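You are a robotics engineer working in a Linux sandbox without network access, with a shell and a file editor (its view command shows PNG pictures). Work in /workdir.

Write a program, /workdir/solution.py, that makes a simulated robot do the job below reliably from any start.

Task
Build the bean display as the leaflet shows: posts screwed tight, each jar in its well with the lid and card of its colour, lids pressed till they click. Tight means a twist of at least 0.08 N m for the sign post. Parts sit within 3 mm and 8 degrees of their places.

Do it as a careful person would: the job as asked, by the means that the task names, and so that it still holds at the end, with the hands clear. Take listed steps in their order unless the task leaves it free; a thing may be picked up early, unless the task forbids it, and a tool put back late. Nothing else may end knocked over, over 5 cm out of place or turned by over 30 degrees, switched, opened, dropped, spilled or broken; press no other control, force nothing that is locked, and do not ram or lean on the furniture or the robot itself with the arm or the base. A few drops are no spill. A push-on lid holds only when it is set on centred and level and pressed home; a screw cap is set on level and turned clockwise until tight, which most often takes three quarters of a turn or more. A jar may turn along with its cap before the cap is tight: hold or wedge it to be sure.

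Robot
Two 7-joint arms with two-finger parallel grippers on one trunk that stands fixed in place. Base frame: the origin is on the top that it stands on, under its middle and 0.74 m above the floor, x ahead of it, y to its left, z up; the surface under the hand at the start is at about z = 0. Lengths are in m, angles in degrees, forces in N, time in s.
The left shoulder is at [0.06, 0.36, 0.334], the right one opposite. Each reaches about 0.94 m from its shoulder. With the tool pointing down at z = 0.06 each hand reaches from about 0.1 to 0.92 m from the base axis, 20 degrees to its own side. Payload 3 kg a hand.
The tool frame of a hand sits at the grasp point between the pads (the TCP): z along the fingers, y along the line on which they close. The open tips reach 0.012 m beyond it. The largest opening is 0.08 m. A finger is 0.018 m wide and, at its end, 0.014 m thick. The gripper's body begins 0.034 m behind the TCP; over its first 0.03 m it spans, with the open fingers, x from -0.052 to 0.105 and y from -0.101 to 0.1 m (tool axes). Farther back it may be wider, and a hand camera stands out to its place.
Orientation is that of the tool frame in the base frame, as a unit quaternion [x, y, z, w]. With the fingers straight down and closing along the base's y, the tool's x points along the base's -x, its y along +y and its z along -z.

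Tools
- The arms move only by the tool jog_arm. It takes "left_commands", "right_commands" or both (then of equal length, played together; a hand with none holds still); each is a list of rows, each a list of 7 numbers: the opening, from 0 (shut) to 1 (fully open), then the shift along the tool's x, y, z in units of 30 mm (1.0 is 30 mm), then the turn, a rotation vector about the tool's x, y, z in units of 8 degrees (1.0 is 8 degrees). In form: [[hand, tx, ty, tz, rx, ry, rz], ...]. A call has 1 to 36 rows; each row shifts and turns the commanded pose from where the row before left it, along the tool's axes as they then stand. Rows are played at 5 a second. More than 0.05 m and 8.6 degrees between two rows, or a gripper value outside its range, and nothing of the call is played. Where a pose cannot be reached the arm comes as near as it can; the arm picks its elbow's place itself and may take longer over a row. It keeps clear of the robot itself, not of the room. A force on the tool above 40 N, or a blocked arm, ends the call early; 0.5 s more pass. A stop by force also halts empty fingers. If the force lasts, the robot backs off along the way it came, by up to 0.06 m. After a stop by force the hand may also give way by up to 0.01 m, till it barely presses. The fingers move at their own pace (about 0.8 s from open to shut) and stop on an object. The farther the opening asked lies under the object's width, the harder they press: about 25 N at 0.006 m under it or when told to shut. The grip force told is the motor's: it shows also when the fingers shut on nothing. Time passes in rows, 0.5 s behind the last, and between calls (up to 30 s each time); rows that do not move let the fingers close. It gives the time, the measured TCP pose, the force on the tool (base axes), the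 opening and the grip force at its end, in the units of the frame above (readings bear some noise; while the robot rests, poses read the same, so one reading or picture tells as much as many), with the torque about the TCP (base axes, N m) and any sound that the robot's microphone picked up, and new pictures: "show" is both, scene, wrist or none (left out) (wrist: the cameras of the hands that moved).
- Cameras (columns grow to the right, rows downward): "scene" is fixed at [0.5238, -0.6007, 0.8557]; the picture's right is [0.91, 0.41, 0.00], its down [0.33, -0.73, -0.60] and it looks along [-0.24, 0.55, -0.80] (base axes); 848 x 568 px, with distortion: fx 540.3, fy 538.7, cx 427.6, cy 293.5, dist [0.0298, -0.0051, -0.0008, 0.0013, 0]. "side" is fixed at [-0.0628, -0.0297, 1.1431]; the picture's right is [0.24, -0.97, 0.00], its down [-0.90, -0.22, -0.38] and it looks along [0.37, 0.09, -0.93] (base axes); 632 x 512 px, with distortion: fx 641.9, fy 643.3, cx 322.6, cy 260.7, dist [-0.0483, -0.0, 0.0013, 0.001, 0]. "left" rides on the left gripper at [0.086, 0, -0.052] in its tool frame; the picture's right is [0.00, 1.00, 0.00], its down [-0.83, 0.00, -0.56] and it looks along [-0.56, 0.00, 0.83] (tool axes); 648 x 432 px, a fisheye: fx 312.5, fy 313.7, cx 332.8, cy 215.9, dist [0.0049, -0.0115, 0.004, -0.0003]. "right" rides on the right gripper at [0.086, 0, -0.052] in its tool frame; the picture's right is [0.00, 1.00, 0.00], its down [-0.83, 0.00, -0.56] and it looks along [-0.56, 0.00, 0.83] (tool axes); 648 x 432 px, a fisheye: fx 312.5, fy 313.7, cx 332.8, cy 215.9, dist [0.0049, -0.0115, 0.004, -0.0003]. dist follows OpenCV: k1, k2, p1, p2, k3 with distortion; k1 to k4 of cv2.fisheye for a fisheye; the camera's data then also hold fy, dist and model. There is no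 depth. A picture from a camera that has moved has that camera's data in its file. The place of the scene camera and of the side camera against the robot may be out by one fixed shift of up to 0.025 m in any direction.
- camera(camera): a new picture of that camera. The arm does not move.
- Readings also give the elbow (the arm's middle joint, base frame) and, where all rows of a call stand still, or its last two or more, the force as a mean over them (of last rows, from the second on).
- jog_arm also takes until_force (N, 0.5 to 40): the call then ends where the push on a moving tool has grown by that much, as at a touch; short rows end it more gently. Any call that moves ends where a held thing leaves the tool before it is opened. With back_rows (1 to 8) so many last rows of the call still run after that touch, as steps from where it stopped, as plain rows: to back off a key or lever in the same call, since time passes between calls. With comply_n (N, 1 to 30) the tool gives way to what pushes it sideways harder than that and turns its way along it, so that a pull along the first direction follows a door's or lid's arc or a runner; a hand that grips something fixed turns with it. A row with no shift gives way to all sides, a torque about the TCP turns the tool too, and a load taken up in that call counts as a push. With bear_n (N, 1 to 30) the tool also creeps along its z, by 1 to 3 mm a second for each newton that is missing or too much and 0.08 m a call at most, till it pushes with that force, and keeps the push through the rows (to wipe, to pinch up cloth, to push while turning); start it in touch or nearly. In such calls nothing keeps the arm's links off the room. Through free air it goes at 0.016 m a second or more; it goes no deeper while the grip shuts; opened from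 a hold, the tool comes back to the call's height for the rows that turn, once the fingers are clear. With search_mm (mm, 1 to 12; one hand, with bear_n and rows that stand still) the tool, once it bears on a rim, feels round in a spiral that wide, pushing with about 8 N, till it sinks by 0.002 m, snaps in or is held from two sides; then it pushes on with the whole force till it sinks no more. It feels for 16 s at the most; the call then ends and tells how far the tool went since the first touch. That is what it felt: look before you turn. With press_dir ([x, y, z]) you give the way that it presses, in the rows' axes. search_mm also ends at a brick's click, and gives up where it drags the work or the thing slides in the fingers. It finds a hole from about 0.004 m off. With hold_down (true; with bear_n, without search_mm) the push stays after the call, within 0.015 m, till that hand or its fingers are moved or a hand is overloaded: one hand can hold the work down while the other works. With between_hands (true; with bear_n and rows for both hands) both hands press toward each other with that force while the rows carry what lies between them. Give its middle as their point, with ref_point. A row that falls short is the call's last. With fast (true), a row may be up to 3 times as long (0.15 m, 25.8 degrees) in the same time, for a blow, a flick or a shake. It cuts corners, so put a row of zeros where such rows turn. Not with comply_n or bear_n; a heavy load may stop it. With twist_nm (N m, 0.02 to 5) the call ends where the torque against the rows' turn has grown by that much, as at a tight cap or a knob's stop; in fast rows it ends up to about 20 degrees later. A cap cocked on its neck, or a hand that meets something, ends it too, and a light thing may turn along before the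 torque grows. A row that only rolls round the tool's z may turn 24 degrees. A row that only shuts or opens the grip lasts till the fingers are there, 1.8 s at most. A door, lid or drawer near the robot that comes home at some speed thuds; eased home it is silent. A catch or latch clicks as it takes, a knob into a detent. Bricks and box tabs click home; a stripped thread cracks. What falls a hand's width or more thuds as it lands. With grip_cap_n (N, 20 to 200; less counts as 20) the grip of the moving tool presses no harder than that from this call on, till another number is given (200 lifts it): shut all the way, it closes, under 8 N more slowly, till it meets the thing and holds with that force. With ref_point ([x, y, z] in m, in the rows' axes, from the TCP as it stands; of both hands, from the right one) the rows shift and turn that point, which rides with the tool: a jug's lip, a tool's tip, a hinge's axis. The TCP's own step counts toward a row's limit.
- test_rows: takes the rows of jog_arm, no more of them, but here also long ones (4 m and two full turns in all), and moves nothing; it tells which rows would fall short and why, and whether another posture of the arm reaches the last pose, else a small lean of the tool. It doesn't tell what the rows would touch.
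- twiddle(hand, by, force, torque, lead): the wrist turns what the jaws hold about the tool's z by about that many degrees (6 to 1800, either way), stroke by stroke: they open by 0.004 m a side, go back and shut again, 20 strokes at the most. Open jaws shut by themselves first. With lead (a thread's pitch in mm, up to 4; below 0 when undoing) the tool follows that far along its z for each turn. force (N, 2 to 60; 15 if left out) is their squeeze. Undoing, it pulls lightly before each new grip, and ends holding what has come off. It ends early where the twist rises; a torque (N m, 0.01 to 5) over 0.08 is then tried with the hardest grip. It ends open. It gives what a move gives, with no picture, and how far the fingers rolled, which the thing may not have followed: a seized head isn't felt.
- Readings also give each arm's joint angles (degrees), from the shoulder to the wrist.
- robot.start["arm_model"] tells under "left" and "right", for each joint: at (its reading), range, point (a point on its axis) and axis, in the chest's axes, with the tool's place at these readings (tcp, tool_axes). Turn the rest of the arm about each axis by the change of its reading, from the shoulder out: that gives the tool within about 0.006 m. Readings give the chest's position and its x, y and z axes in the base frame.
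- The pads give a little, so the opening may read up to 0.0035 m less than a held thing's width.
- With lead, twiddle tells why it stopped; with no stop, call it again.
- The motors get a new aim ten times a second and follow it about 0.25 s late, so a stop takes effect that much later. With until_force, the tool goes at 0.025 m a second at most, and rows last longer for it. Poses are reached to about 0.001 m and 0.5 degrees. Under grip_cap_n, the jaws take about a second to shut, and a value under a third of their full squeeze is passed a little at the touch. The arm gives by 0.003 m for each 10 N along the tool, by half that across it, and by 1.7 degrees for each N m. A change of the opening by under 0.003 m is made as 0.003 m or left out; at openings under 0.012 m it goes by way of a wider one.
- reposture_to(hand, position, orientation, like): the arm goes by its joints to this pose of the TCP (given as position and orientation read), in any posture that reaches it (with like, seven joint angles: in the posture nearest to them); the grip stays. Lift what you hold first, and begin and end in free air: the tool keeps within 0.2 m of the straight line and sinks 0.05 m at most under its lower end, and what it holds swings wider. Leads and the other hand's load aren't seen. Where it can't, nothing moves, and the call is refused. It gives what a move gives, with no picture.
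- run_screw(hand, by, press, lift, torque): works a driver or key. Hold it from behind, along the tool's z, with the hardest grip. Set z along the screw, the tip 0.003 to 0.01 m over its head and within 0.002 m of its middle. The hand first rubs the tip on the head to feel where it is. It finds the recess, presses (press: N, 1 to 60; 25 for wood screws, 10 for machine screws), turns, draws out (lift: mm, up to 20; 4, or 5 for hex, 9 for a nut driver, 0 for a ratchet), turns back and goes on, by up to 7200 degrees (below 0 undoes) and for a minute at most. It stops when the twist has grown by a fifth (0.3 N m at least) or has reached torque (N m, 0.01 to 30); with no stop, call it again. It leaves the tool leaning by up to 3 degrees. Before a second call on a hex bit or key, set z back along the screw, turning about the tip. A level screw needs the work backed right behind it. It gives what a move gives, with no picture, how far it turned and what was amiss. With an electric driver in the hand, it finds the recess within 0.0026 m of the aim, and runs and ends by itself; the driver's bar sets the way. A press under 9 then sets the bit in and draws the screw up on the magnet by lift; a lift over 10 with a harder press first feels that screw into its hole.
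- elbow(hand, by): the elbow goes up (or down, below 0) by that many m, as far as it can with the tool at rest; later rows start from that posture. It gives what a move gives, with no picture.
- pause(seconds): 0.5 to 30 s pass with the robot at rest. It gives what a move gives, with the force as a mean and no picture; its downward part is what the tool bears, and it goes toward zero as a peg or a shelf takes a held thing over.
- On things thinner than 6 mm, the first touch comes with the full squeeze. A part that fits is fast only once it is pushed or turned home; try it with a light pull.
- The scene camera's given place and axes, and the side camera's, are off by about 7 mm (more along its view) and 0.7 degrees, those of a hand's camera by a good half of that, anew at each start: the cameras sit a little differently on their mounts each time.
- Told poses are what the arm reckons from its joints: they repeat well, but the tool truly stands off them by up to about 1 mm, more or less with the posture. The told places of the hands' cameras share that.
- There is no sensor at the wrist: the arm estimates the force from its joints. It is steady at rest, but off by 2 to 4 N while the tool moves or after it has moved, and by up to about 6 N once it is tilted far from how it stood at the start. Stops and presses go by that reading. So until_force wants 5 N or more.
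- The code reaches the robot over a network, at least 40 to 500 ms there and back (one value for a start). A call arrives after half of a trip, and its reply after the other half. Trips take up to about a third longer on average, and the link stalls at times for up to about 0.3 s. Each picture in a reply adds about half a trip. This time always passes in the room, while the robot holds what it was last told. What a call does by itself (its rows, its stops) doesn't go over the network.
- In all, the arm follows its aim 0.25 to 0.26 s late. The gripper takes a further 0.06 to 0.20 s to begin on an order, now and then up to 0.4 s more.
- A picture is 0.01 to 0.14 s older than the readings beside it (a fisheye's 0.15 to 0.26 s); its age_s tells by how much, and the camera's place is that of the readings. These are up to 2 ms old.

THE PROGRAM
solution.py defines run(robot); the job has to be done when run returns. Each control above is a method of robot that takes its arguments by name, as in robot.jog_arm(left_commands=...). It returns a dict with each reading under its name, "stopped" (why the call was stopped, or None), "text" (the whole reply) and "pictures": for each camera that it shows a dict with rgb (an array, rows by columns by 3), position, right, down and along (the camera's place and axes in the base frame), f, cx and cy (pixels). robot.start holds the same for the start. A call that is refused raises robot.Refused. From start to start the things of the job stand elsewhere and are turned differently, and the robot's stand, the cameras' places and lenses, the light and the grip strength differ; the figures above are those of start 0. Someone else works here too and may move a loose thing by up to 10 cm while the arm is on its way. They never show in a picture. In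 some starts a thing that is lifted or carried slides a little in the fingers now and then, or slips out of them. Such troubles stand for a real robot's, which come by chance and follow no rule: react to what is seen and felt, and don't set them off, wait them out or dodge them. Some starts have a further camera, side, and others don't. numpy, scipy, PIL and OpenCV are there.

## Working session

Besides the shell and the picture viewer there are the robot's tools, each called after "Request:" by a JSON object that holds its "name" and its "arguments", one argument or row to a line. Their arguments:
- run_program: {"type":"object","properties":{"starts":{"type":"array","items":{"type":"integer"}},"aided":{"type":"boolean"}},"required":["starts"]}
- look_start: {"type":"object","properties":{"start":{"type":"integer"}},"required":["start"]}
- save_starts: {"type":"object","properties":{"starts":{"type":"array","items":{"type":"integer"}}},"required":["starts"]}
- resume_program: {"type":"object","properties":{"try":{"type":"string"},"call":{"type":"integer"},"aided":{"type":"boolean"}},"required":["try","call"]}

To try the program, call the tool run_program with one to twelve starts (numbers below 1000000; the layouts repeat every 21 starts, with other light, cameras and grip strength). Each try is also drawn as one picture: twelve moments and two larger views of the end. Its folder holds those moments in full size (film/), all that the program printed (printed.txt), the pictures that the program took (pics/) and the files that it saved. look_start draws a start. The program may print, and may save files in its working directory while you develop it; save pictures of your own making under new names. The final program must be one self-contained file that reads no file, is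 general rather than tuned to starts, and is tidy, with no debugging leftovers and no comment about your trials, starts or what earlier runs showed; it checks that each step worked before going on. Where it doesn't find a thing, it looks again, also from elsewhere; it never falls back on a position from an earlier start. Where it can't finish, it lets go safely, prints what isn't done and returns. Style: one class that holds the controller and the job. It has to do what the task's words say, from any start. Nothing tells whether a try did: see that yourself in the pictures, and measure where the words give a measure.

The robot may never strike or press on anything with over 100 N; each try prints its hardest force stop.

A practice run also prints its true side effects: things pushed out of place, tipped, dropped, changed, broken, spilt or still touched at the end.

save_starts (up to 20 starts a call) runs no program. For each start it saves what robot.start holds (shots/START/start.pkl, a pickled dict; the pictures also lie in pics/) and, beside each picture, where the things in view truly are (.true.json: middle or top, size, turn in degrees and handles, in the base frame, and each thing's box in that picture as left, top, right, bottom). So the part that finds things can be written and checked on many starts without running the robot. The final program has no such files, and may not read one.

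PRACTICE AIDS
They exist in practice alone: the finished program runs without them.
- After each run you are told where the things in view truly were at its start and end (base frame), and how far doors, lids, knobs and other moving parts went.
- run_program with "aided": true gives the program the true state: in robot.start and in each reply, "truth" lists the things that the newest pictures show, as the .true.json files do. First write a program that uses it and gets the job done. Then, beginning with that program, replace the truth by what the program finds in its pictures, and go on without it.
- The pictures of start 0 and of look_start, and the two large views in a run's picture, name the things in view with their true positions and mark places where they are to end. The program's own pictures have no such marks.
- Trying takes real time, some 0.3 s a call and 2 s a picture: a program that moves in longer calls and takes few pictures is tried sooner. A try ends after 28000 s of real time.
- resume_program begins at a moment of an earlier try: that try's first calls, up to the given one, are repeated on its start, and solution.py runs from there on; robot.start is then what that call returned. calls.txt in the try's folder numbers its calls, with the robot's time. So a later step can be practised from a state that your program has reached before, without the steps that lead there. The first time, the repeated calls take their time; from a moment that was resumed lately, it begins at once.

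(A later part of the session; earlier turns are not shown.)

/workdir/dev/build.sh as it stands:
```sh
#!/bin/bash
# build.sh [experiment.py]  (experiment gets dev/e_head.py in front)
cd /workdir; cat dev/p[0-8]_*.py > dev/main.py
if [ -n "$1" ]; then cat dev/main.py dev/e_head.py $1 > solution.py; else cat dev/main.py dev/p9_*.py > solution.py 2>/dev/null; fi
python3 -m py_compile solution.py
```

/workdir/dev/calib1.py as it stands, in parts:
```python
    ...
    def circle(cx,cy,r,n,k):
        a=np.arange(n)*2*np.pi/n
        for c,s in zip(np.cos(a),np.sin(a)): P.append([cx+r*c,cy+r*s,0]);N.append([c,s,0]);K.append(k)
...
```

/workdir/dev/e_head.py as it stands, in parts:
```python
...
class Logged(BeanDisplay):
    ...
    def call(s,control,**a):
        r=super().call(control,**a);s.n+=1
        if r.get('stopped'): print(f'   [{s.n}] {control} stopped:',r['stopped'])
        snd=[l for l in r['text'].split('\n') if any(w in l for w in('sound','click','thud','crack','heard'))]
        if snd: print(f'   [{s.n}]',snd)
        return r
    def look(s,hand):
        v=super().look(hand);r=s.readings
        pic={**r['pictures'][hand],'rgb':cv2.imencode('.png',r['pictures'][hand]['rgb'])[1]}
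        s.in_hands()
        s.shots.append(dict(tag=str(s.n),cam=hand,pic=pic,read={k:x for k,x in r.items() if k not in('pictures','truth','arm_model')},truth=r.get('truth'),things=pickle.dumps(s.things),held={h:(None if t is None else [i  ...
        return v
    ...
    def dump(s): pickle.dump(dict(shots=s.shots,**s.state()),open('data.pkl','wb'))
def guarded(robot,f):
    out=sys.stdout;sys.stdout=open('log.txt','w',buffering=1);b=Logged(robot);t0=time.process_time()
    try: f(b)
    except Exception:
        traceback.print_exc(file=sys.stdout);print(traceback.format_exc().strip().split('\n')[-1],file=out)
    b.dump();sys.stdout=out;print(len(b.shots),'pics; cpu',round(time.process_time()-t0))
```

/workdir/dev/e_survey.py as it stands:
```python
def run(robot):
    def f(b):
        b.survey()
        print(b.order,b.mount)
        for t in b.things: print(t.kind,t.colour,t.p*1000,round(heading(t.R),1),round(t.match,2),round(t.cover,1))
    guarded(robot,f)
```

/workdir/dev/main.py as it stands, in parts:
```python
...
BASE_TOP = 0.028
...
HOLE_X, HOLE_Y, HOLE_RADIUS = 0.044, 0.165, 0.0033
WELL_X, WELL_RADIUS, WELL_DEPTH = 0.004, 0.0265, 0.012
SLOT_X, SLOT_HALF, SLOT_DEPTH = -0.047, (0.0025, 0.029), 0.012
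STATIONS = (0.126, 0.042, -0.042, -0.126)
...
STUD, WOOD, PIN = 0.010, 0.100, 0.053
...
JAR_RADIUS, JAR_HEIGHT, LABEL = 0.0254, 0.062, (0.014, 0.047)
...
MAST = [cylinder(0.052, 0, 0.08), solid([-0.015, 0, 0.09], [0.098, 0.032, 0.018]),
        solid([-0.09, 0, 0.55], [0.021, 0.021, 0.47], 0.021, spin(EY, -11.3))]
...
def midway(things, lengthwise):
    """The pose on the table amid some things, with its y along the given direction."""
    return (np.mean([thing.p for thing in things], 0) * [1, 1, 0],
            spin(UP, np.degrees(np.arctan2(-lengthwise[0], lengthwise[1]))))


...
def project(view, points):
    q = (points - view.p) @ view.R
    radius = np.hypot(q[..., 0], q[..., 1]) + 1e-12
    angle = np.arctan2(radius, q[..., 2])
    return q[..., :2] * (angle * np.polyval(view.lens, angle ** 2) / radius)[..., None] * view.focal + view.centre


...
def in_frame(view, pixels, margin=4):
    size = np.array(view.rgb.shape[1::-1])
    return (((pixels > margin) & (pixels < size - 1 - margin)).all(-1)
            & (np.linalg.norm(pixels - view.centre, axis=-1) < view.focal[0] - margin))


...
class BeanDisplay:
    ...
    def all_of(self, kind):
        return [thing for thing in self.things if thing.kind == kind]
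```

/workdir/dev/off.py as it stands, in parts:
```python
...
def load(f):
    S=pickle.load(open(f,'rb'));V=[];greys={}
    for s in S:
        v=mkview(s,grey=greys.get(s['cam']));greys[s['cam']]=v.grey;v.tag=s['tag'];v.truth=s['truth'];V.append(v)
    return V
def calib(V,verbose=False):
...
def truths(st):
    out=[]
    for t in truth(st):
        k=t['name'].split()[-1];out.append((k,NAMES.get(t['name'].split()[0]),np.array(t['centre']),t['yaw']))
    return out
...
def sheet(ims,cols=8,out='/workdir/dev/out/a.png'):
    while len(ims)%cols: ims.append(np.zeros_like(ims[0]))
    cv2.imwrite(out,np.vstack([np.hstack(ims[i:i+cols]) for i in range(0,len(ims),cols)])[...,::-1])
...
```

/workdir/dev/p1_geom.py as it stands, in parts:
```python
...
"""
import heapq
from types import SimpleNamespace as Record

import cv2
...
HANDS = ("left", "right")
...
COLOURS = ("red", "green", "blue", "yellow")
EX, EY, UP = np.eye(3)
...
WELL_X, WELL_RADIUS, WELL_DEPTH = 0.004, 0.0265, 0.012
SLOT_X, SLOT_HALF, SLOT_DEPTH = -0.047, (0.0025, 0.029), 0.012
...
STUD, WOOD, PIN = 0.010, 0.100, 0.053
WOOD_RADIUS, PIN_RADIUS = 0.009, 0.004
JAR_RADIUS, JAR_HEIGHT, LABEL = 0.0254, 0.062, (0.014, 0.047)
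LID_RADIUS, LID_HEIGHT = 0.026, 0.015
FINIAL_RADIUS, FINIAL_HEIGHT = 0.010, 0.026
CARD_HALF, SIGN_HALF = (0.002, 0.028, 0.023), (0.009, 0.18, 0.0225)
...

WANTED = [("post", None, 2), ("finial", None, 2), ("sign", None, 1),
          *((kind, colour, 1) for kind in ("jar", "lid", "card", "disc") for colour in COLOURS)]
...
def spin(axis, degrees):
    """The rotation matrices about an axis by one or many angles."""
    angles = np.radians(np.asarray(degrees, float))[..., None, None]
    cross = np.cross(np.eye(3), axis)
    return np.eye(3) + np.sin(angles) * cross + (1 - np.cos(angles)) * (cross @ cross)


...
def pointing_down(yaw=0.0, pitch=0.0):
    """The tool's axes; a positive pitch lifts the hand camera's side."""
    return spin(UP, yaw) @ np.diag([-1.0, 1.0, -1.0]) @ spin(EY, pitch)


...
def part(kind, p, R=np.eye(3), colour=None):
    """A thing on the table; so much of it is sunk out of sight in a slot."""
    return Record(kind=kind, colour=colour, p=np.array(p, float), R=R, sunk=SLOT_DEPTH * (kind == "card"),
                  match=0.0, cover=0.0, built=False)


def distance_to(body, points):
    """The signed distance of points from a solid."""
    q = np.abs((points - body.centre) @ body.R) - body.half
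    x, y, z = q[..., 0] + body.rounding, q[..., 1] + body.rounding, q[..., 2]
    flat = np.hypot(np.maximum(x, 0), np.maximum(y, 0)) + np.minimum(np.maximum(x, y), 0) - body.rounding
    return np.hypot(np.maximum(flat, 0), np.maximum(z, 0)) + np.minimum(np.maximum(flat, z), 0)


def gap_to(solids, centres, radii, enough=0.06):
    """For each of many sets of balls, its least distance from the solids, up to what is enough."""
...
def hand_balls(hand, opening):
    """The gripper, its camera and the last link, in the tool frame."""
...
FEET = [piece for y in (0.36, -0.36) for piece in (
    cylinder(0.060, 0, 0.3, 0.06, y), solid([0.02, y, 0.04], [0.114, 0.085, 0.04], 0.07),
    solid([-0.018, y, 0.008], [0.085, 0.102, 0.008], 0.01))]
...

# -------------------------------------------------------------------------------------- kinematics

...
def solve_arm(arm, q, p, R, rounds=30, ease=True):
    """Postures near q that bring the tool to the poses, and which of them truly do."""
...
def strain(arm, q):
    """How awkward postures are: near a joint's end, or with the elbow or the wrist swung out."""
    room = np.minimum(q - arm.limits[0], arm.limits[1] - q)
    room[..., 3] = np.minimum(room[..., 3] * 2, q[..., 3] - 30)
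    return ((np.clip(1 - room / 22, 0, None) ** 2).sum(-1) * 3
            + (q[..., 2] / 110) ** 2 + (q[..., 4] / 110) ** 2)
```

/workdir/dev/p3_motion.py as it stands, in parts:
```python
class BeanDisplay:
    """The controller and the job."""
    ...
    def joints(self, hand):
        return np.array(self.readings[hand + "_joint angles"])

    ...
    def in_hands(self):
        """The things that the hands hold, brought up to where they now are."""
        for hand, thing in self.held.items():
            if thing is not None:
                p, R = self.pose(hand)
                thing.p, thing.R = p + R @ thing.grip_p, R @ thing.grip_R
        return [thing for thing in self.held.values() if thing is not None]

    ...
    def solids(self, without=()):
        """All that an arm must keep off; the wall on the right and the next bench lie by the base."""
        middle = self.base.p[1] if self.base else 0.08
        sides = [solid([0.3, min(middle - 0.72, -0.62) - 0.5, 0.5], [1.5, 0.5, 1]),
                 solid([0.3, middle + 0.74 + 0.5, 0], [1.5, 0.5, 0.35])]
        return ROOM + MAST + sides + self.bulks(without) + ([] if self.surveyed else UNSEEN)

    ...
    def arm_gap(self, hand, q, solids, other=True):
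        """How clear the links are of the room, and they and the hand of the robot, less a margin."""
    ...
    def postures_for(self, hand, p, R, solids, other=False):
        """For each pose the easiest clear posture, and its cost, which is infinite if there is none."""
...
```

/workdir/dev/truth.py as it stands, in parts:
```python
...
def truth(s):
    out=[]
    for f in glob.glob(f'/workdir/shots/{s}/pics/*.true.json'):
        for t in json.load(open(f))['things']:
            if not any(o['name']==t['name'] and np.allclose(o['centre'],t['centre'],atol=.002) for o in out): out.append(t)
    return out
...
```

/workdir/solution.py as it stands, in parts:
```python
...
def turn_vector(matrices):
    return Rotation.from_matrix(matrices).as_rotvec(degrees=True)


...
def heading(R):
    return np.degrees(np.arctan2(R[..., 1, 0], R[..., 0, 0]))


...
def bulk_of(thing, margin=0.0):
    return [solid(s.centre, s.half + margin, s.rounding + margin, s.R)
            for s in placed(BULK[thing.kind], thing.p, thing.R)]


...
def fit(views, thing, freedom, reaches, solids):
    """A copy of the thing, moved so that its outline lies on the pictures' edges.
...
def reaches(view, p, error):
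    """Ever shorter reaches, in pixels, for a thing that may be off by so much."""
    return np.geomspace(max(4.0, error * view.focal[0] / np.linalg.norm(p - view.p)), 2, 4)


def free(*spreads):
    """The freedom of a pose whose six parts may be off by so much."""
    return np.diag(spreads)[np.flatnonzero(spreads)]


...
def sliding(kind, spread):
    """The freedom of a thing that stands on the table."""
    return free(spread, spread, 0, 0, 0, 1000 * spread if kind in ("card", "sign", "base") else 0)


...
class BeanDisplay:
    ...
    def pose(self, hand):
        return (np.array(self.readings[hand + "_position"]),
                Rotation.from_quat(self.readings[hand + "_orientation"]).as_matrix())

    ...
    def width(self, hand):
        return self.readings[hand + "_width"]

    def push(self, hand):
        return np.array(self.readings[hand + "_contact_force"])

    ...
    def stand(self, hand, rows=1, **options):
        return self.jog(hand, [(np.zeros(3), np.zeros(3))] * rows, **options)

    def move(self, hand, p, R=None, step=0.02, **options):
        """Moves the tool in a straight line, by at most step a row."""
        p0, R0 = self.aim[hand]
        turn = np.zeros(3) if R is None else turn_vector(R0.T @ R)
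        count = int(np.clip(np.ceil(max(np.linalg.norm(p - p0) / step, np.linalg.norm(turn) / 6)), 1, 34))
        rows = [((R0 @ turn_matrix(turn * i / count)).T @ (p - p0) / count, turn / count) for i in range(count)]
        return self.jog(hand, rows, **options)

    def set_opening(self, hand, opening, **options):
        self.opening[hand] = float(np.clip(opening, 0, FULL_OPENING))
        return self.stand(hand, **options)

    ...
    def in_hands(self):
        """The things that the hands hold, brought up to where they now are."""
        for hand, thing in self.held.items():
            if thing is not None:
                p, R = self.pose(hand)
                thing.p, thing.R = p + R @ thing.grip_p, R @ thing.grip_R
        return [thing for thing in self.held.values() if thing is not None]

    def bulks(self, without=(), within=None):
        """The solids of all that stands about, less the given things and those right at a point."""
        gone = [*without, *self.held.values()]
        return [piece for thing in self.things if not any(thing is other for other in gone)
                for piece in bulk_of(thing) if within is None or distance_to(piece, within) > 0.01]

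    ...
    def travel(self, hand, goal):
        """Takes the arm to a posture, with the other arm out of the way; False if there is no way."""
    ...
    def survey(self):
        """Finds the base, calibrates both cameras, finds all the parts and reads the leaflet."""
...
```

View /workdir/dev/out/a.png

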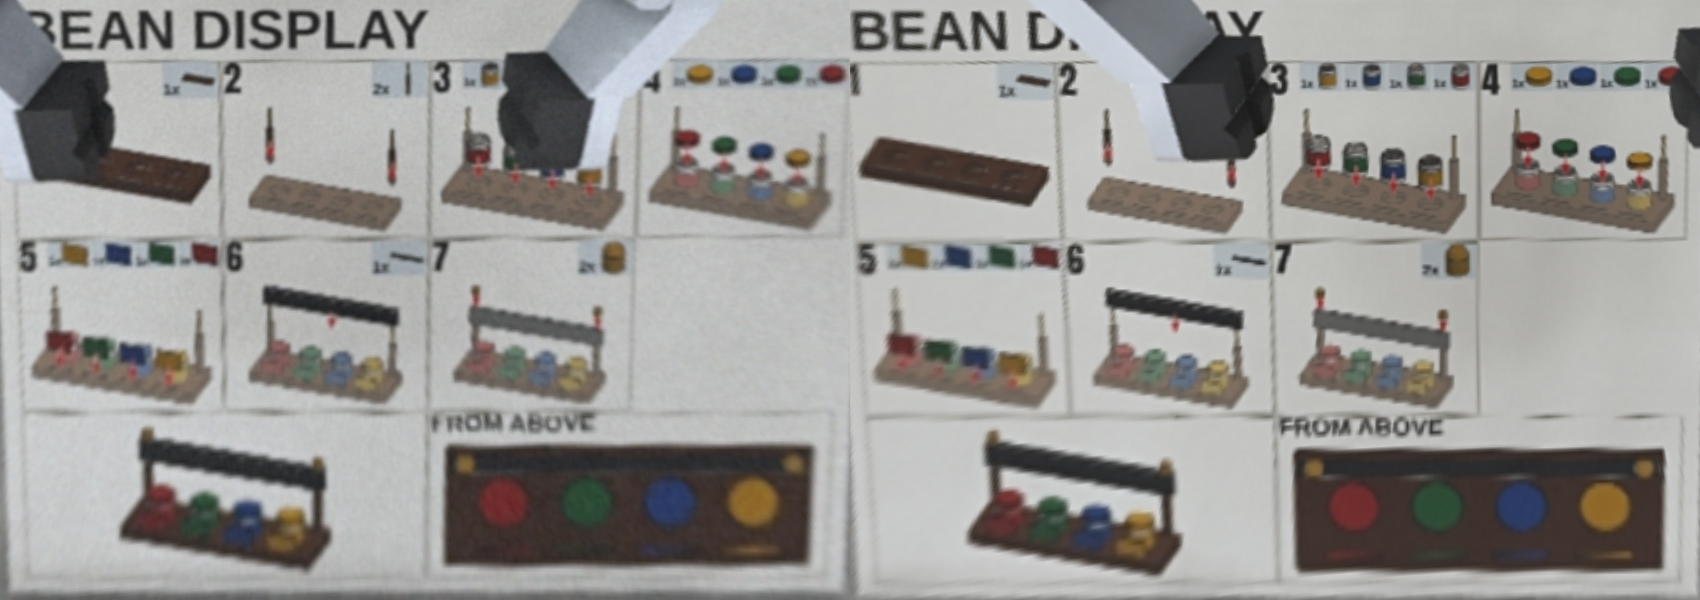

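```bash
cd /workdir
python3 - <<'E'
import re
s=open('dev/p1_geom.py').read()
old='''WANTED = ['''
new='''# How each kind is handled: its width between the pads, how deep it goes into its seat, the turns that
# leave it the same, and the heights, sideways shifts and pitches at which it may be gripped.
ROUND, FLAT, PITCHES = np.arange(0, 360, 15), np.array([0, 180]), (0, 15, -15, 30, -30, 45, -45)
HANDLING = {kind: Record(**dict(zip(("width", "depth", "turns", "heights", "shifts", "pitches"), row)))
            for kind, row in {
    "post": (2 * PIN_RADIUS, STUD, ROUND, (0.138,), (0,), (0,)),
    "jar": (2 * JAR_RADIUS, WELL_DEPTH, ROUND, (0.043,), (0,), PITCHES),
    "lid": (2 * LID_RADIUS, LID_DEPTH, ROUND, (0.0145,), (0,), PITCHES),
    "card": (2 * CARD_HALF[0], SLOT_DEPTH, FLAT, (0.045, 0.049), (0, 0.01, -0.01, 0.018, -0.018), PITCHES),
    "sign": (2 * SIGN_HALF[0], PIN, FLAT, (0.038, 0.043, 0.048), (0,), PITCHES[:3]),
    "finial": (2 * FINIAL_RADIUS, FINIAL_DEPTH, ROUND, (0.0155,), (0,), PITCHES),
}.items()}
APPROACH_PLAY, RELEASE_PLAY, NARROWEST = 0.016, 0.006, 0.012

WANTED = ['''
s=s.replace(old,new,1)
s=s.replace('LID_RADIUS, LID_HEIGHT = 0.026, 0.015','LID_RADIUS, LID_HEIGHT, LID_DEPTH = 0.026, 0.015, 0.012')
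s=s.replace('FINIAL_RADIUS, FINIAL_HEIGHT = 0.010, 0.026','FINIAL_RADIUS, FINIAL_HEIGHT, FINIAL_DEPTH = 0.010, 0.026, 0.008')
old='''# -------------------------------------------------------------------------------------- kinematics'''
new='''def grips_for(kind):
    """The poses that a thing may have in the tool frame, the plainest first."""
    how, grips = HANDLING[kind], []
    for height, shift, pitch in itertools.product(how.heights, how.shifts, how.pitches):
        R = pointing_down(90, pitch)
        lowest = 0.0025 + 0.012 * abs(R[2, 2]) + 0.009 * abs(R[2, 0])
        grips.append(Record(p=-R.T @ [0, shift, max(height, lowest)], R=R.T,
                            cost=abs(pitch) / 20 + abs(shift) / 0.03 + abs(height - how.heights[0]) / 0.012))
    return sorted(grips, key=lambda grip: grip.cost)


def tool_at(thing, grip, turns):
    """The tool's poses for a grip on a thing, turned about the thing's axis."""
    R = thing.R @ spin(UP, turns) @ grip.R.T
    return thing.p - R @ grip.p, R


# -------------------------------------------------------------------------------------- kinematics'''
s=s.replace(old,new,1)
s=s.replace('import heapq\n','import heapq\nimport itertools\n')
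open('dev/p1_geom.py','w').write(s)
s=open('dev/p3_motion.py').read()
s=s.replace('thing.grip_p','thing.grip.p').replace('thing.grip_R','thing.grip.R')
open('dev/p3_motion.py','w').write(s)
E
cat > dev/p5_plan.py <<'E'

    # ------------------------------------------------------------------------------------ planning

    def stance(self, hand, thing, grip, play, solids, start):
        """The easiest way for a hand to come straight down to a grip on a thing, or None."""
        how, arm = HANDLING[thing.kind], self.arms[hand]
        p, R = tool_at(thing, grip, how.turns)
        rise = how.depth + 0.055
        balls = hand_balls(hand, max(how.width + play, NARROWEST))
        ladder = np.concatenate([p + share * rise * UP for share in (0, 0.15, 0.4, 0.7, 1)])
        centres = balls[:, :3] @ np.swapaxes(np.tile(R, (5, 1, 1)), 1, 2) + ladder[:, None]
        gaps = np.array([gap_to([body], centres, balls[:, 3], 0.02).reshape(5, -1).min(0) for body in solids + FEET
                         if distance_to(body, p).min() < 0.3])
        clear = np.flatnonzero(gaps.min(0) > 0.001)
        if not len(clear):
            return None
        p, R, gaps = p[clear], R[clear], gaps[:, clear]
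        above, cost = self.postures_for(hand, p + rise * UP, R, solids)
        below, reached = solve_arm(arm, above, p, R, 12, ease=False)
        reached &= self.arm_gap(hand, below, solids, False) > 0
        cost = np.where(reached, (cost + strain(arm, below)) / 2, np.inf)
        cost += 3 * ((1 - gaps / 0.02) ** 4).sum(0) + np.linalg.norm(above - start, axis=1) / 400
        best = cost.argmin()
        if np.isinf(cost[best]):
            return None
        return Record(hand=hand, grip=grip, cost=cost[best], turn=how.turns[clear[best]], above=above[best],
                      rise=rise, gap=gaps[:, best].min())

    def plan(self, thing, site):
        """The stance from which to take a thing so that it can also be put in its place, or None."""
        around, left = self.solids(), self.solids([thing])
        best, least = None, np.inf
        for grip in grips_for(thing.kind):
            for hand in HANDS if grip.cost + 1.5 < least else ():
                take = self.stance(hand, thing, grip, APPROACH_PLAY, around, self.joints(hand))
                put = take and grip.cost + take.cost < least and self.stance(
                    hand, site, grip, RELEASE_PLAY, left, take.above)
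                if put and grip.cost + take.cost + put.cost < least:
                    best, least = take, grip.cost + take.cost + put.cost
                    best.put = put
        return best

    def site(self, kind, colour, x, y, z):
        """Where a part is to end, from its place in the base's frame."""
        return part(kind, self.base.p + self.base.R @ [x, y, z], self.base.R, colour)
E
dev/build.sh dev/e_survey.py
cat > dev/fake.py <<'E'
from off import *
class Fake:
    class Refused(Exception): pass
    def __init__(s,st):
        s.start=pickle.load(open(f'/workdir/shots/{st}/start.pkl','rb'))
def world(st):
    b=BeanDisplay(Fake(st));T=truths(st)
    sg=[t for t in T if t[0]=='sign'][0][2]
    b.base=part('base',[0.255 if sg[0]>.34 else .205,0.03-0.05*round((0.03-sg[1])/.05),0]);b.things=[b.base]
    lids=list(COLOURS)
    for k,c,p,yaw in T:
        if k=='post':
            d=spin(UP,yaw)@EX
            b.things+=[part('post',np.r_[p[:2],.018])]
        elif k=='lid': b.things.append(part(k,p*[1,1,0],colour=lids.pop()))
        elif k=='card': b.things.append(part(k,np.r_[p[:2],.005],spin(UP,yaw+90),c))
        elif k=='sign': b.things.append(part(k,p*[1,1,0],spin(UP,yaw+90)))
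        else: b.things.append(part(k,p*[1,1,0],colour=c))
    return b,T
E
cat > dev/t.py <<'E'
from fake import *
for st in (2,):
    b,T=world(st)
    for t in T: print(t)
E
python3 dev/t.py
```

```text
('jar', 'red', array([0.51, 0.16, 0.03]), 0.0)
('card', 'red', array([ 0.3 , -0.51,  0.03]), -75.0)
('jar', 'green', array([0.06, 0.11, 0.03]), 153.0)
('card', 'green', array([ 0.28, -0.43,  0.03]), -75.0)
('jar', 'blue', array([0.41, 0.15, 0.03]), -180.0)
('card', 'blue', array([ 0.35, -0.49,  0.03]), -75.0)
('jar', 'yellow', array([0.15, 0.07, 0.03]), -145.0)
('card', 'yellow', array([ 0.33, -0.41,  0.03]), -75.0)
('finial', None, array([0.42, 0.05, 0.01]), 9.0)
('finial', None, array([ 0.42, -0.27,  0.01]), -172.0)
('sign', None, array([ 0.37, -0.16,  0.02]), -91.0)
('lid', None, array([ 0.14, -0.53,  0.01]), -155.0)
('lid', None, array([ 0.44, -0.1 ,  0.01]), -94.0)
('lid', None, array([ 0.46, -0.42,  0.01]), 8.0)
('lid', None, array([ 0.46, -0.51,  0.01]), -5.0)
('post', None, array([0.31, 0.16, 0.09]), -89.0)
```

```bash
cd /workdir && python3 - <<'E'
s=open('dev/fake.py').read()
s=s.replace("b.things+=[part('post',np.r_[p[:2],.018])]","b.things+=[part('post',np.r_[p[:2],.018]),part('post',np.r_[p[:2],.018]+.06*d)]")
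s=s.replace("    return b,T","""    posts, cards = b.all_of("post"), b.all_of("card")
    b.things += [part("holder", *midway(posts, posts[0].p - posts[1].p)),part("rack", *midway(cards, sum(card.R[:, 1] for card in cards))),part('leaflet',[b.base.p[0]+.245,b.base.p[1],0])]
    b.surveyed=True;b.order=list(COLOURS)
    return b,T
def steps(b):
    for t,y in zip(b.all_of('post'),(HOLE_Y,-HOLE_Y)): yield t,b.site('post',None,HOLE_X,y,BASE_TOP)
    for k,x,z in (('jar',WELL_X,BASE_TOP-WELL_DEPTH),('lid',WELL_X,BASE_TOP-WELL_DEPTH+JAR_HEIGHT-LID_DEPTH),('card',SLOT_X,BASE_TOP-SLOT_DEPTH)):
        for c,y in zip(b.order,STATIONS): yield [t for t in b.all_of(k) if t.colour==c][0],b.site(k,c,x,y,z)
    yield b.all_of('sign')[0],b.site('sign',None,HOLE_X,0,BASE_TOP+WOOD)
    for t,y in zip(b.all_of('finial'),(HOLE_Y,-HOLE_Y)): yield t,b.site('finial',None,HOLE_X,y,BASE_TOP+WOOD+PIN-FINIAL_DEPTH)
def pitch_of(g): return round(np.degrees(np.arcsin(-g.R[0,2])))
""")
open('dev/fake.py','w').write(s)
E
cat > dev/t.py <<'E'
from fake import *
for st in map(int,sys.argv[1:]):
    b,T=world(st);t0=time.time();out=[]
    for t,site in steps(b):
        pl=b.plan(t,site)
        if pl is None: out.append(f'{t.kind[:2]}:NONE{(t.p*1000).round()[:2]}')
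        else: out.append(f'{t.kind[:2]}:{pl.hand[0]}{pitch_of(pl.grip)} c{pl.cost:.0f}+{pl.put.cost:.0f} g{pl.gap*1000:.0f}/{pl.put.gap*1000:.0f}'+(f' s{(-pl.grip.R.T@pl.grip.p*1000).round()[1:]}' if t.kind in('card','sign') else ''))
        t.p,t.R=site.p,site.R
    print(st,round(time.time()-t0),'s',' | '.join(out))
E
python3 dev/t.py 0 1 2
```

```text
0 36 s po:r0 c1+0 g8/20 | po:l0 c1+0 g8/20 | ja:l-15 c1+1 g8/8 | ja:r0 c1+0 g8/19 | ja:r0 c1+0 g8/19 | ja:r-15 c1+1 g8/9 | li:r0 c3+2 g3/4 | li:r0 c2+1 g3/4 | li:l0 c2+1 g3/4 | li:l15 c3+2 g3/4 | ca:l-15 c1+5 g8/3 s[18. 49.] | ca:l-30 c1+3 g8/4 s[18. 49.] | ca:r-15 c1+3 g8/3 s[18. 49.] | ca:r-15 c1+3 g8/3 s[18. 49.] | si:r0 c6+0 g1/20 s[ 0. 48.] | fi:r-15 c2+1 g3/6 | fi:r0 c3+2 g4/6
1 34 s po:r0 c1+0 g8/20 | po:l0 c1+0 g8/20 | ja:l0 c1+1 g8/8 | ja:l0 c1+0 g8/19 | ja:r-15 c1+1 g8/12 | ja:l15 c1+1 g8/8 | li:l0 c2+2 g3/4 | li:r0 c2+2 g3/4 | li:r-15 c2+2 g3/4 | li:r-15 c8+6 g3/4 | ca:r-30 c1+5 g8/4 s[18. 49.] | ca:r-30 c2+3 g8/4 s[18. 49.] | ca:r-30 c1+3 g8/4 s[18. 49.] | ca:l15 c1+3 g8/3 s[-18.  49.] | si:NONE[ 355. -104.] | fi:r0 c2+1 g4/6 | fi:NONE[86. 21.]
2 35 s po:r0 c1+0 g8/20 | po:l0 c1+0 g8/20 | ja:l0 c1+1 g8/8 | ja:r15 c2+0 g8/12 | ja:l0 c1+0 g8/19 | ja:l-15 c1+1 g8/9 | li:r0 c2+2 g3/4 | li:r-15 c2+2 g3/4 | li:l0 c2+1 g3/4 | li:r-30 c3+4 g3/4 | ca:r-15 c1+5 g8/3 s[18. 49.] | ca:l-15 c2+4 g6/3 s[18. 49.] | ca:r-30 c1+5 g8/4 s[18. 49.] | ca:NONE[ 332. -413.] | si:NONE[ 368. -161.] | fi:l0 c3+1 g4/6 | fi:l15 c2+1 g3/6
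```

```bash
cd /workdir && cat > dev/t.py <<'E'
from fake import *
def dbg(st,kind,n):
    b,T=world(st);i=0
    for t,site in steps(b):
        if t.kind==kind:
            if i==n:
                print(st,kind,t.p,site.p)
                for g in grips_for(kind):
                    o=[]
                    for h in HANDS:
                        a=b.stance(h,t,g,APPROACH_PLAY,b.solids(),b.joints(h));c=b.stance(h,site,g,RELEASE_PLAY,b.solids([t]),b.joints(h))
                        o.append(' '.join('-' if x is None else f'{x.cost:.1f}/{x.gap*1000:.0f}/{x.turn}' for x in (a,c)))
                    if o!=['- -','- -']: print('  ',pitch_of(g),(-g.R.T@g.p*1000).round()[1:],o)
                return
            i+=1
        t.p,t.R=site.p,site.R
dbg(2,'card',3);dbg(1,'finial',1)
E
python3 dev/t.py | cut -c1-120 | awk 'NR%2==1 || NR>68'
```

```text
2 card [ 0.33 -0.41  0.01] [ 0.21 -0.3   0.02]
   0 [-10.  45.] ['- -', '2.9/8/0 -']
   0 [18. 45.] ['3.7/4/0 -', '- -']
   0 [-10.  49.] ['- -', '3.0/8/0 -']
   0 [18. 49.] ['3.7/4/0 -', '- -']
   15 [10. 45.] ['- -', '2.6/8/0 -']
   -15 [ 0. 49.] ['4.4/1/0 -', '- -']
   -15 [18. 45.] ['- -', '4.9/1/180 -']
   15 [-18.  45.] ['- -', '2.0/8/0 -']
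   -15 [-10.  49.] ['1.1/8/0 -', '- -']
   -30 [ 0. 45.] ['- -', '0.9/8/180 -']
   -15 [18. 49.] ['- 4.1/3/0', '4.4/3/180 -']
   15 [-18.  49.] ['- 3.5/3/180', '2.0/8/0 -']
   30 [10. 45.] ['- -', '1.1/8/0 -']
   30 [-10.  45.] ['- -', '0.9/8/0 -']
   30 [-0. 49.] ['- -', '1.0/8/0 -']
   30 [18. 45.] ['- -', '1.2/8/0 -']
   -30 [10. 49.] ['- -', '0.7/8/180 -']
   -30 [-10.  49.] ['- -', '2.9/2/180 -']
   -45 [-0. 45.] ['- -', '0.7/8/180 -']
   30 [18. 49.] ['- -', '1.2/8/0 -']
   -45 [10. 45.] ['- -', '0.7/8/180 -']
   -45 [ 0. 49.] ['- -', '0.7/8/180 -']
   -45 [-18.  45.] ['- -', '0.7/8/180 -']
   -45 [-10.  49.] ['- -', '0.7/8/180 -']
   -45 [-18.  49.] ['- -', '0.7/8/180 -']
   0 [ 0. 16.] ['- 1.1/6/180', '- -']
   15 [ 0. 16.] ['- 1.2/6/180', '- 3.0/3/90']
   30 [-0. 17.] ['- 1.3/6/195', '- 2.1/3/75']
   45 [ 0. 17.] ['- 1.9/4/210', '- 2.0/4/30']
```

```bash
cd /workdir && cat > dev/t.py <<'E'
from fake import *
V=load('/workdir/runs/008_start1/shots.pkl');base=calib(V)
c=np.array([.07,.02,.04])
W=sorted([v for v in V if in_frame(v,project(v,c[None]),30)[0]],key=lambda v:np.linalg.norm(v.p-c))[:6]
def wire(im,v,solids,sc=1,col=(0,255,255)):
    for s in solids:
        a=np.linspace(0,2*np.pi,60);ring=np.c_[np.sign(np.cos(a))*(s.half[0]-s.rounding)+s.rounding*np.cos(a),np.sign(np.sin(a))*(s.half[1]-s.rounding)+s.rounding*np.sin(a)]
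        ring=np.vstack([np.linspace(u,w,6) for u,w in zip(ring,np.roll(ring,-1,0))])
        for z in (-1,1):
            P=np.c_[ring,np.full(len(ring),z*s.half[2])]@s.R.T+s.centre
            ok=(P-v.p)@v.R[:,2]>0
            for u in project(v,P[ok])[::2]: cv2.circle(im,tuple((u*sc).astype(int)),0,col,-1)
    return im
ims=[wire(np.clip(v.rgb,0,255).astype(np.uint8).copy(),v,MAST+FEET) for v in W]
sheet(ims,2)
E
python3 dev/t.py
```

```text
(no output)
```

View /workdir/dev/out/a.png

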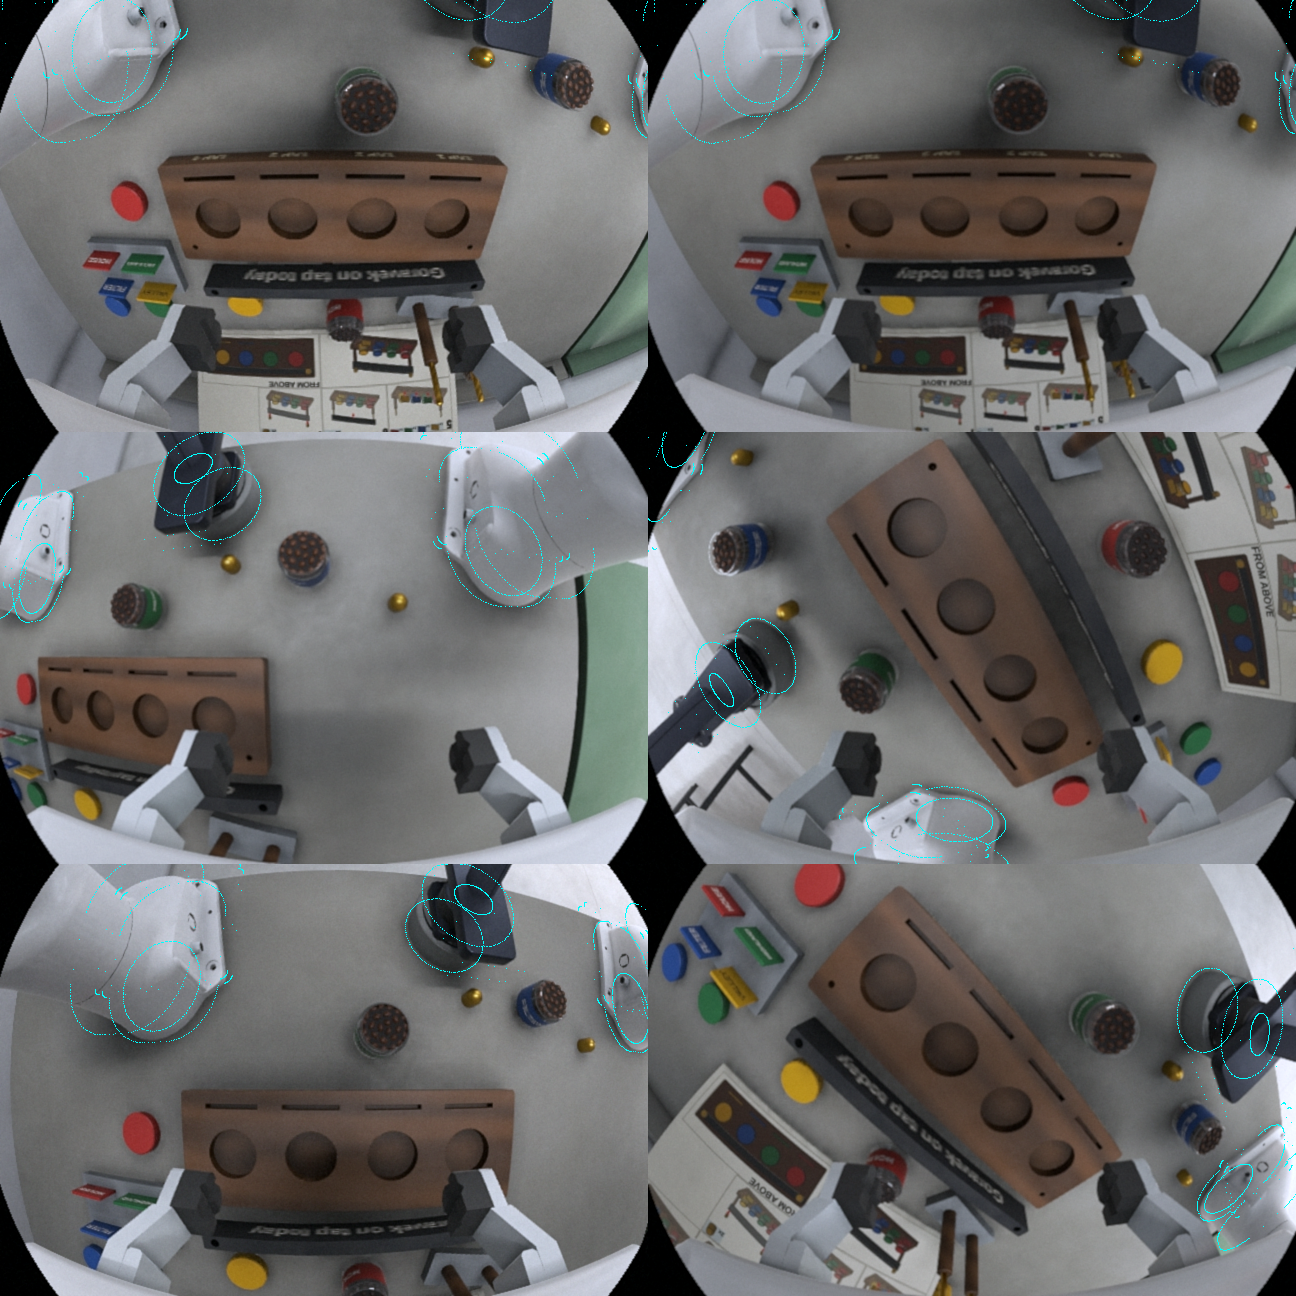

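```bash
cd /workdir && cat > dev/plantest.py <<'E'
from fake import *
for st in map(int,sys.argv[1:]):
    b,T=world(st);t0=time.time();out=[]
    for t,site in steps(b):
        pl=b.plan(t,site)
        if pl is None: out.append(f'{t.kind[:2]}:NONE{(t.p*1000).round()[:2]}')
        elif min(pl.gap,pl.put.gap)<.0024 or pl.cost+pl.put.cost>9: out.append(f'{t.kind[:2]}:{pl.hand[0]}{pitch_of(pl.grip)} c{pl.cost:.0f}+{pl.put.cost:.0f} g{pl.gap*1000:.0f}/{pl.put.gap*1000:.0f}')
        t.p,t.R=site.p,site.R
    print(st,b.base.p[:2],round(time.time()-t0),'s',' | '.join(out),flush=True)
E
export OMP_NUM_THREADS=1 OPENBLAS_NUM_THREADS=1; (python3 dev/plantest.py 3 4 5 6 7 8 9 10 11 > /tmp/a.txt &  python3 dev/plantest.py 12 13 14 15 16 17 18 19 20 > /tmp/b.txt; wait); cat /tmp/a.txt /tmp/b.txt
```

```text
3 [ 0.2  -0.12] 34 s ca:NONE[ 289. -499.] | ca:r15 c3+6 g8/3 | si:l0 c7+0 g1/20 | fi:NONE[ 94. -82.]
4 [ 0.26 -0.17] 34 s si:NONE[ 358. -178.]
5 [ 0.26 -0.17] 32 s si:NONE[ 354. -162.]
6 [ 0.26 -0.17] 30 s li:r15 c7+5 g3/4 | si:NONE[ 355. -147.]
7 [ 0.26 -0.17] 31 s ca:NONE[ 457. -447.] | si:NONE[ 357. -169.]
8 [ 0.26 -0.02] 33 s si:NONE[354.   3.]
9 [ 0.2  -0.02] 34 s ca:r-30 c6+4 g8/4 | si:NONE[318.  -2.]
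10 [ 0.26 -0.07] 32 s ca:r-45 c1+9 g8/2 | si:NONE[369. -72.]
11 [0.26 0.13] 37 s po:NONE[385. 461.] | si:r-15 c6+0 g1/20 | fi:NONE[151. 226.]
12 [ 0.26 -0.17] 33 s ca:NONE[ 364. -447.] | fi:NONE[78. 48.]
13 [ 0.26 -0.02] 34 s 
14 [ 0.26 -0.07] 34 s ja:NONE[298.  77.] | fi:l-15 c4+1 g2/6
15 [0.26 0.13] 35 s po:NONE[421. 407.] | si:r0 c8+0 g1/20
16 [ 0.26 -0.17] 33 s ja:l-30 c2+5 g5/2 | si:l0 c8+0 g1/20
17 [ 0.26 -0.02] 32 s si:NONE[367. -10.]
18 [ 0.26 -0.07] 34 s si:l0 c8+0 g1/20
19 [0.26 0.03] 34 s po:NONE[444. 356.] | si:l-15 c6+0 g2/20
20 [0.26 0.03] 34 s si:r0 c8+0 g1/20
```

```bash
cd /workdir
cat > dev/p6_handle.py <<'E'

    # ------------------------------------------------------------------------------ taking a thing

    def sight(self, views, thing, freedom, error):
        """A copy of a known thing, fitted to views in which it may be off by so much."""
        solids = self.bulks([thing]) + [piece for other in self.in_hands() if other is not thing
                                        for piece in bulk_of(other, 0.001)]
        return fit(views, thing, freedom, reaches(views[0], thing.p, error), solids)

    def confirm(self, view, thing):
        """Whether a view shows a thing about where it was; if so, its place is brought up to date."""
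        seen = self.sight([view], thing, sliding(thing.kind, 0.003), 0.005)
        if seen.match < 0.45 or seen.cover < 0.15:
            return False
        thing.p, thing.R = seen.p, seen.R
        return True

    def holds(self, hand, kind):
        return abs(self.width(hand) - HANDLING[kind].width + 0.0004) < 0.002

    def take(self, thing, stance):
        """Grips a thing and lifts it; False if it is not there or was not caught."""
        hand, how = stance.hand, HANDLING[thing.kind]
        self.set_opening(hand, how.width + APPROACH_PLAY)
        if not self.travel(hand, stance.above) or not self.confirm(self.look(hand), thing):
            return False
        p, R = tool_at(thing, stance.grip, stance.turn)
        self.move(hand, p + 0.03 * UP, R, step=0.012, until_force=10)
        if not self.move(hand, p, R, step=0.004, until_force=8)["stopped"]:
            self.set_opening(hand, 0)
            self.stand(hand)
        if self.holds(hand, thing.kind):
            tcp, axes = self.pose(hand)
            thing.grip = Record(p=(thing.p - tcp) @ axes * [1, 0, 1], R=stance.grip.R)
            self.held[hand], thing.sunk = thing, 0.0
        else:
            self.set_opening(hand, how.width + APPROACH_PLAY)
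        self.move(hand, p + 0.015 * UP, R, step=0.005)
        self.move(hand, p + stance.rise * UP, R)
        return self.held[hand] is not None

    def sight_load(self, hand, views):
        """Measures how a held thing sits between the fingers."""
        thing = self.held[hand]
        self.in_hands()
        tcp, axes = self.pose(hand)
        turns = axes.T[:2] * [[0.2], [1.0]]
        freedom = np.vstack([np.c_[axes.T * [[0.001], [0.0003], [0.001]], np.zeros((3, 3))],
                             np.c_[np.radians(np.cross(turns, thing.p - tcp)), turns]])
        seen = self.sight(views, thing, freedom, 0.004)
        return seen
E
dev/build.sh dev/e_survey.py
cat >> dev/e_head.py <<'E'
import base64,zlib
def ckpt(b,name):
    d={k:getattr(b,k) for k in ('arms','opening','aim','mount','held','things','base','order','grey','surveyed')}
    d['readings']={k:v for k,v in b.readings.items() if k not in('pictures','truth','arm_model')}
    pickle.dump((b.n,d),open(f'ck_{name}.pkl','wb'));print('== ckpt',name,'call',b.n)
def restore(robot,blob):
    n,d=pickle.loads(zlib.decompress(base64.b64decode(blob)))
    b=Logged.__new__(Logged);b.__dict__.update(d);b.robot=robot;b.shots=[];b.n=n;b.random=np.random.default_rng(0);return b
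def resumed(robot,f):
    out=sys.stdout;sys.stdout=open('log.txt','w',buffering=1);b=restore(robot,STATE);t0=time.process_time()
    try: f(b)
    except Exception:
        traceback.print_exc(file=sys.stdout);print(traceback.format_exc().strip().split('\n')[-1],file=out)
    b.dump();sys.stdout=out;print(len(b.shots),'pics; cpu',round(time.process_time()-t0))
def mm(v): return (np.array(v)*1000).round(1)
def rd(b,h,tag=''): print(f'  [{b.n}]',tag,'tcp',mm(b.pose(h)[0]),'F',b.push(h),'M',np.array(b.readings[h+'_moment']).round(3).tolist(),'w',b.width(h),'grip',b.readings[h+'_grasp_force'])
E
cat > dev/res.sh <<'E'
#!/bin/bash
# res.sh run ckptname exp.py : builds solution.py with the checkpoint embedded
cd /workdir; dev/build.sh $3
python3 - <<P
import base64,zlib,pickle
raw=open('runs/$1/ck_$2.pkl','rb').read()
open('solution.py','a').write('\nSTATE=%r\n'%base64.b64encode(zlib.compress(raw)).decode())
print('resume at call',pickle.loads(raw)[0])
P
E
chmod +x dev/res.sh
cat > dev/e1.py <<'E'
def hover(b,hand,site,host,gap=0.008):
    thing=b.held[hand];how=HANDLING[thing.kind]
    put=b.stance(hand,site,thing.grip,RELEASE_PLAY,b.solids(),b.joints(hand))
    assert b.travel(hand,put.above)
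    p,R=tool_at(site,thing.grip,put.turn)
    b.move(hand,p+(how.depth+gap)*UP,R,step=.012)
    v=b.look(hand)
    s=b.sight_load(hand,[v]);tcp,axes=b.pose(hand)
    print('  load',thing.kind,'match',round(s.match,2),'cover',round(s.cover,2),'shift(tool)',mm((s.p-thing.p)@axes),'turn',turn_vector(s.R@thing.R.T)@axes,'doubt',mm(s.doubt[:3]))
    thing.grip=Record(p=(s.p-tcp)@axes,R=axes.T@s.R)
    hs=b.sight([v],host,free(.001,.001,0,0,0,.2 if host.kind=='base' else 0),.003)
    print('  host',host.kind,'match',round(hs.match,2),'cover',round(hs.cover,2),'shift',mm(hs.p-host.p),'yaw',round(heading(hs.R)-heading(host.R),2),'doubt',mm(hs.doubt[:3]))
    turn=hs.R@host.R.T
    seen=part(site.kind,hs.p+turn@(site.p-host.p),turn@site.R)
    return tool_at(seen,thing.grip,put.turn),put
def run(robot):
    def f(b):
        b.survey();ckpt(b,'survey')
        post=b.all_of('post')[0];site=b.site('post',None,HOLE_X,HOLE_Y,BASE_TOP)
        st=b.plan(post,site);h=st.hand
        print(h,b.take(post,st));rd(b,h,'lifted')
        (p,R),put=hover(b,h,site,b.base);ckpt(b,'hover')
        print('target',mm(p))
        b.move(h,p+0.013*UP,R,step=.004);b.look(h);rd(b,h,'over')
        r=b.move(h,p-0.002*UP,R,step=.0015,until_force=6);rd(b,h,'down');print(r['text'])
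        b.look(h);rd(b,h,'look');ckpt(b,'down')
        r=b.call('twiddle',hand=h,by=1800,force=20,torque=0.12,lead=1.0);print(r['text']);rd(b,h,'twiddled')
        b.aim[h]=b.pose(h);b.opening[h]=b.width(h);b.look(h);ckpt(b,'tw')
    guarded(robot,f)
E
dev/build.sh dev/e1.py
```

```text
(no output)
```

Request:
{"name": "run_program", "arguments": {
  "starts": [13]
}}

```text
start 13: the program ran to its end; ended at 197 s after 65 calls; force stops 0; side effects: none; picture: runs/010_start13/film.png
truly, at the start (base frame, m): house blend jar middle [0.509, 0.275, 0.031], turned -98.0 degrees; house blend card middle [0.31, -0.359, 0.028], turned -90.0 degrees; highland coffee jar middle [0.089, -0.038, 0.031], turned 169.0 degrees; highland coffee card middle [0.31, -0.279, 0.028], turned -90.0 degrees; filter coffee jar middle [0.319, 0.236, 0.031], turned -143.0 degrees; filter coffee card middle [0.366, -0.359, 0.028], turned -90.0 degrees; valley coffee jar middle [0.066, 0.187, 0.031], turned -122.0 degrees; valley coffee card middle [0.366, -0.279, 0.028], turned -90.0 degrees; brass finial middle [0.485, 0.022, 0.013], turned 95.0 degrees; brass finial middle [0.206, 0.257, 0.013], turned 137.0 degrees; header sign middle [0.387, -0.034, 0.023], turned -91.0 degrees; jar lid middle [0.491, -0.339, 0.008], turned -136.0 degrees; jar lid middle [0.451, -0.082, 0.008], turned -129.0 degrees; jar lid middle [0.217, -0.303, 0.008], turned -55.0 degrees; jar lid middle [0.277, -0.502, 0.008], turned -155.0 degrees; sign post middle [0.41, 0.268, 0.09], turned -81.0 degrees
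truly, at the end (base frame, m): house blend jar middle [0.509, 0.275, 0.031], turned -98.0 degrees; house blend card middle [0.31, -0.359, 0.028], turned -90.0 degrees; highland coffee jar middle [0.089, -0.038, 0.031], turned 169.0 degrees; highland coffee card middle [0.31, -0.279, 0.028], turned -90.0 degrees; filter coffee jar middle [0.319, 0.236, 0.031], turned -143.0 degrees; filter coffee card middle [0.366, -0.359, 0.028], turned -90.0 degrees; valley coffee jar middle [0.066, 0.187, 0.031], turned -122.0 degrees; valley coffee card middle [0.366, -0.279, 0.028], turned -90.0 degrees; brass finial middle [0.485, 0.022, 0.013], turned 95.0 degrees; brass finial middle [0.206, 0.257, 0.013], turned 137.0 degrees; header sign middle [0.387, -0.034, 0.023], turned -91.0 degrees; jar lid middle [0.491, -0.339, 0.008], turned -136.0 degrees; jar lid middle [0.451, -0.082, 0.008], turned -129.0 degrees; jar lid middle [0.217, -0.303, 0.008], turned -55.0 degrees; jar lid middle [0.277, -0.502, 0.008], turned -155.0 degrees; sign post middle [0.41, 0.268, 0.09], turned -81.0 degrees
24 pics; cpu 19
```

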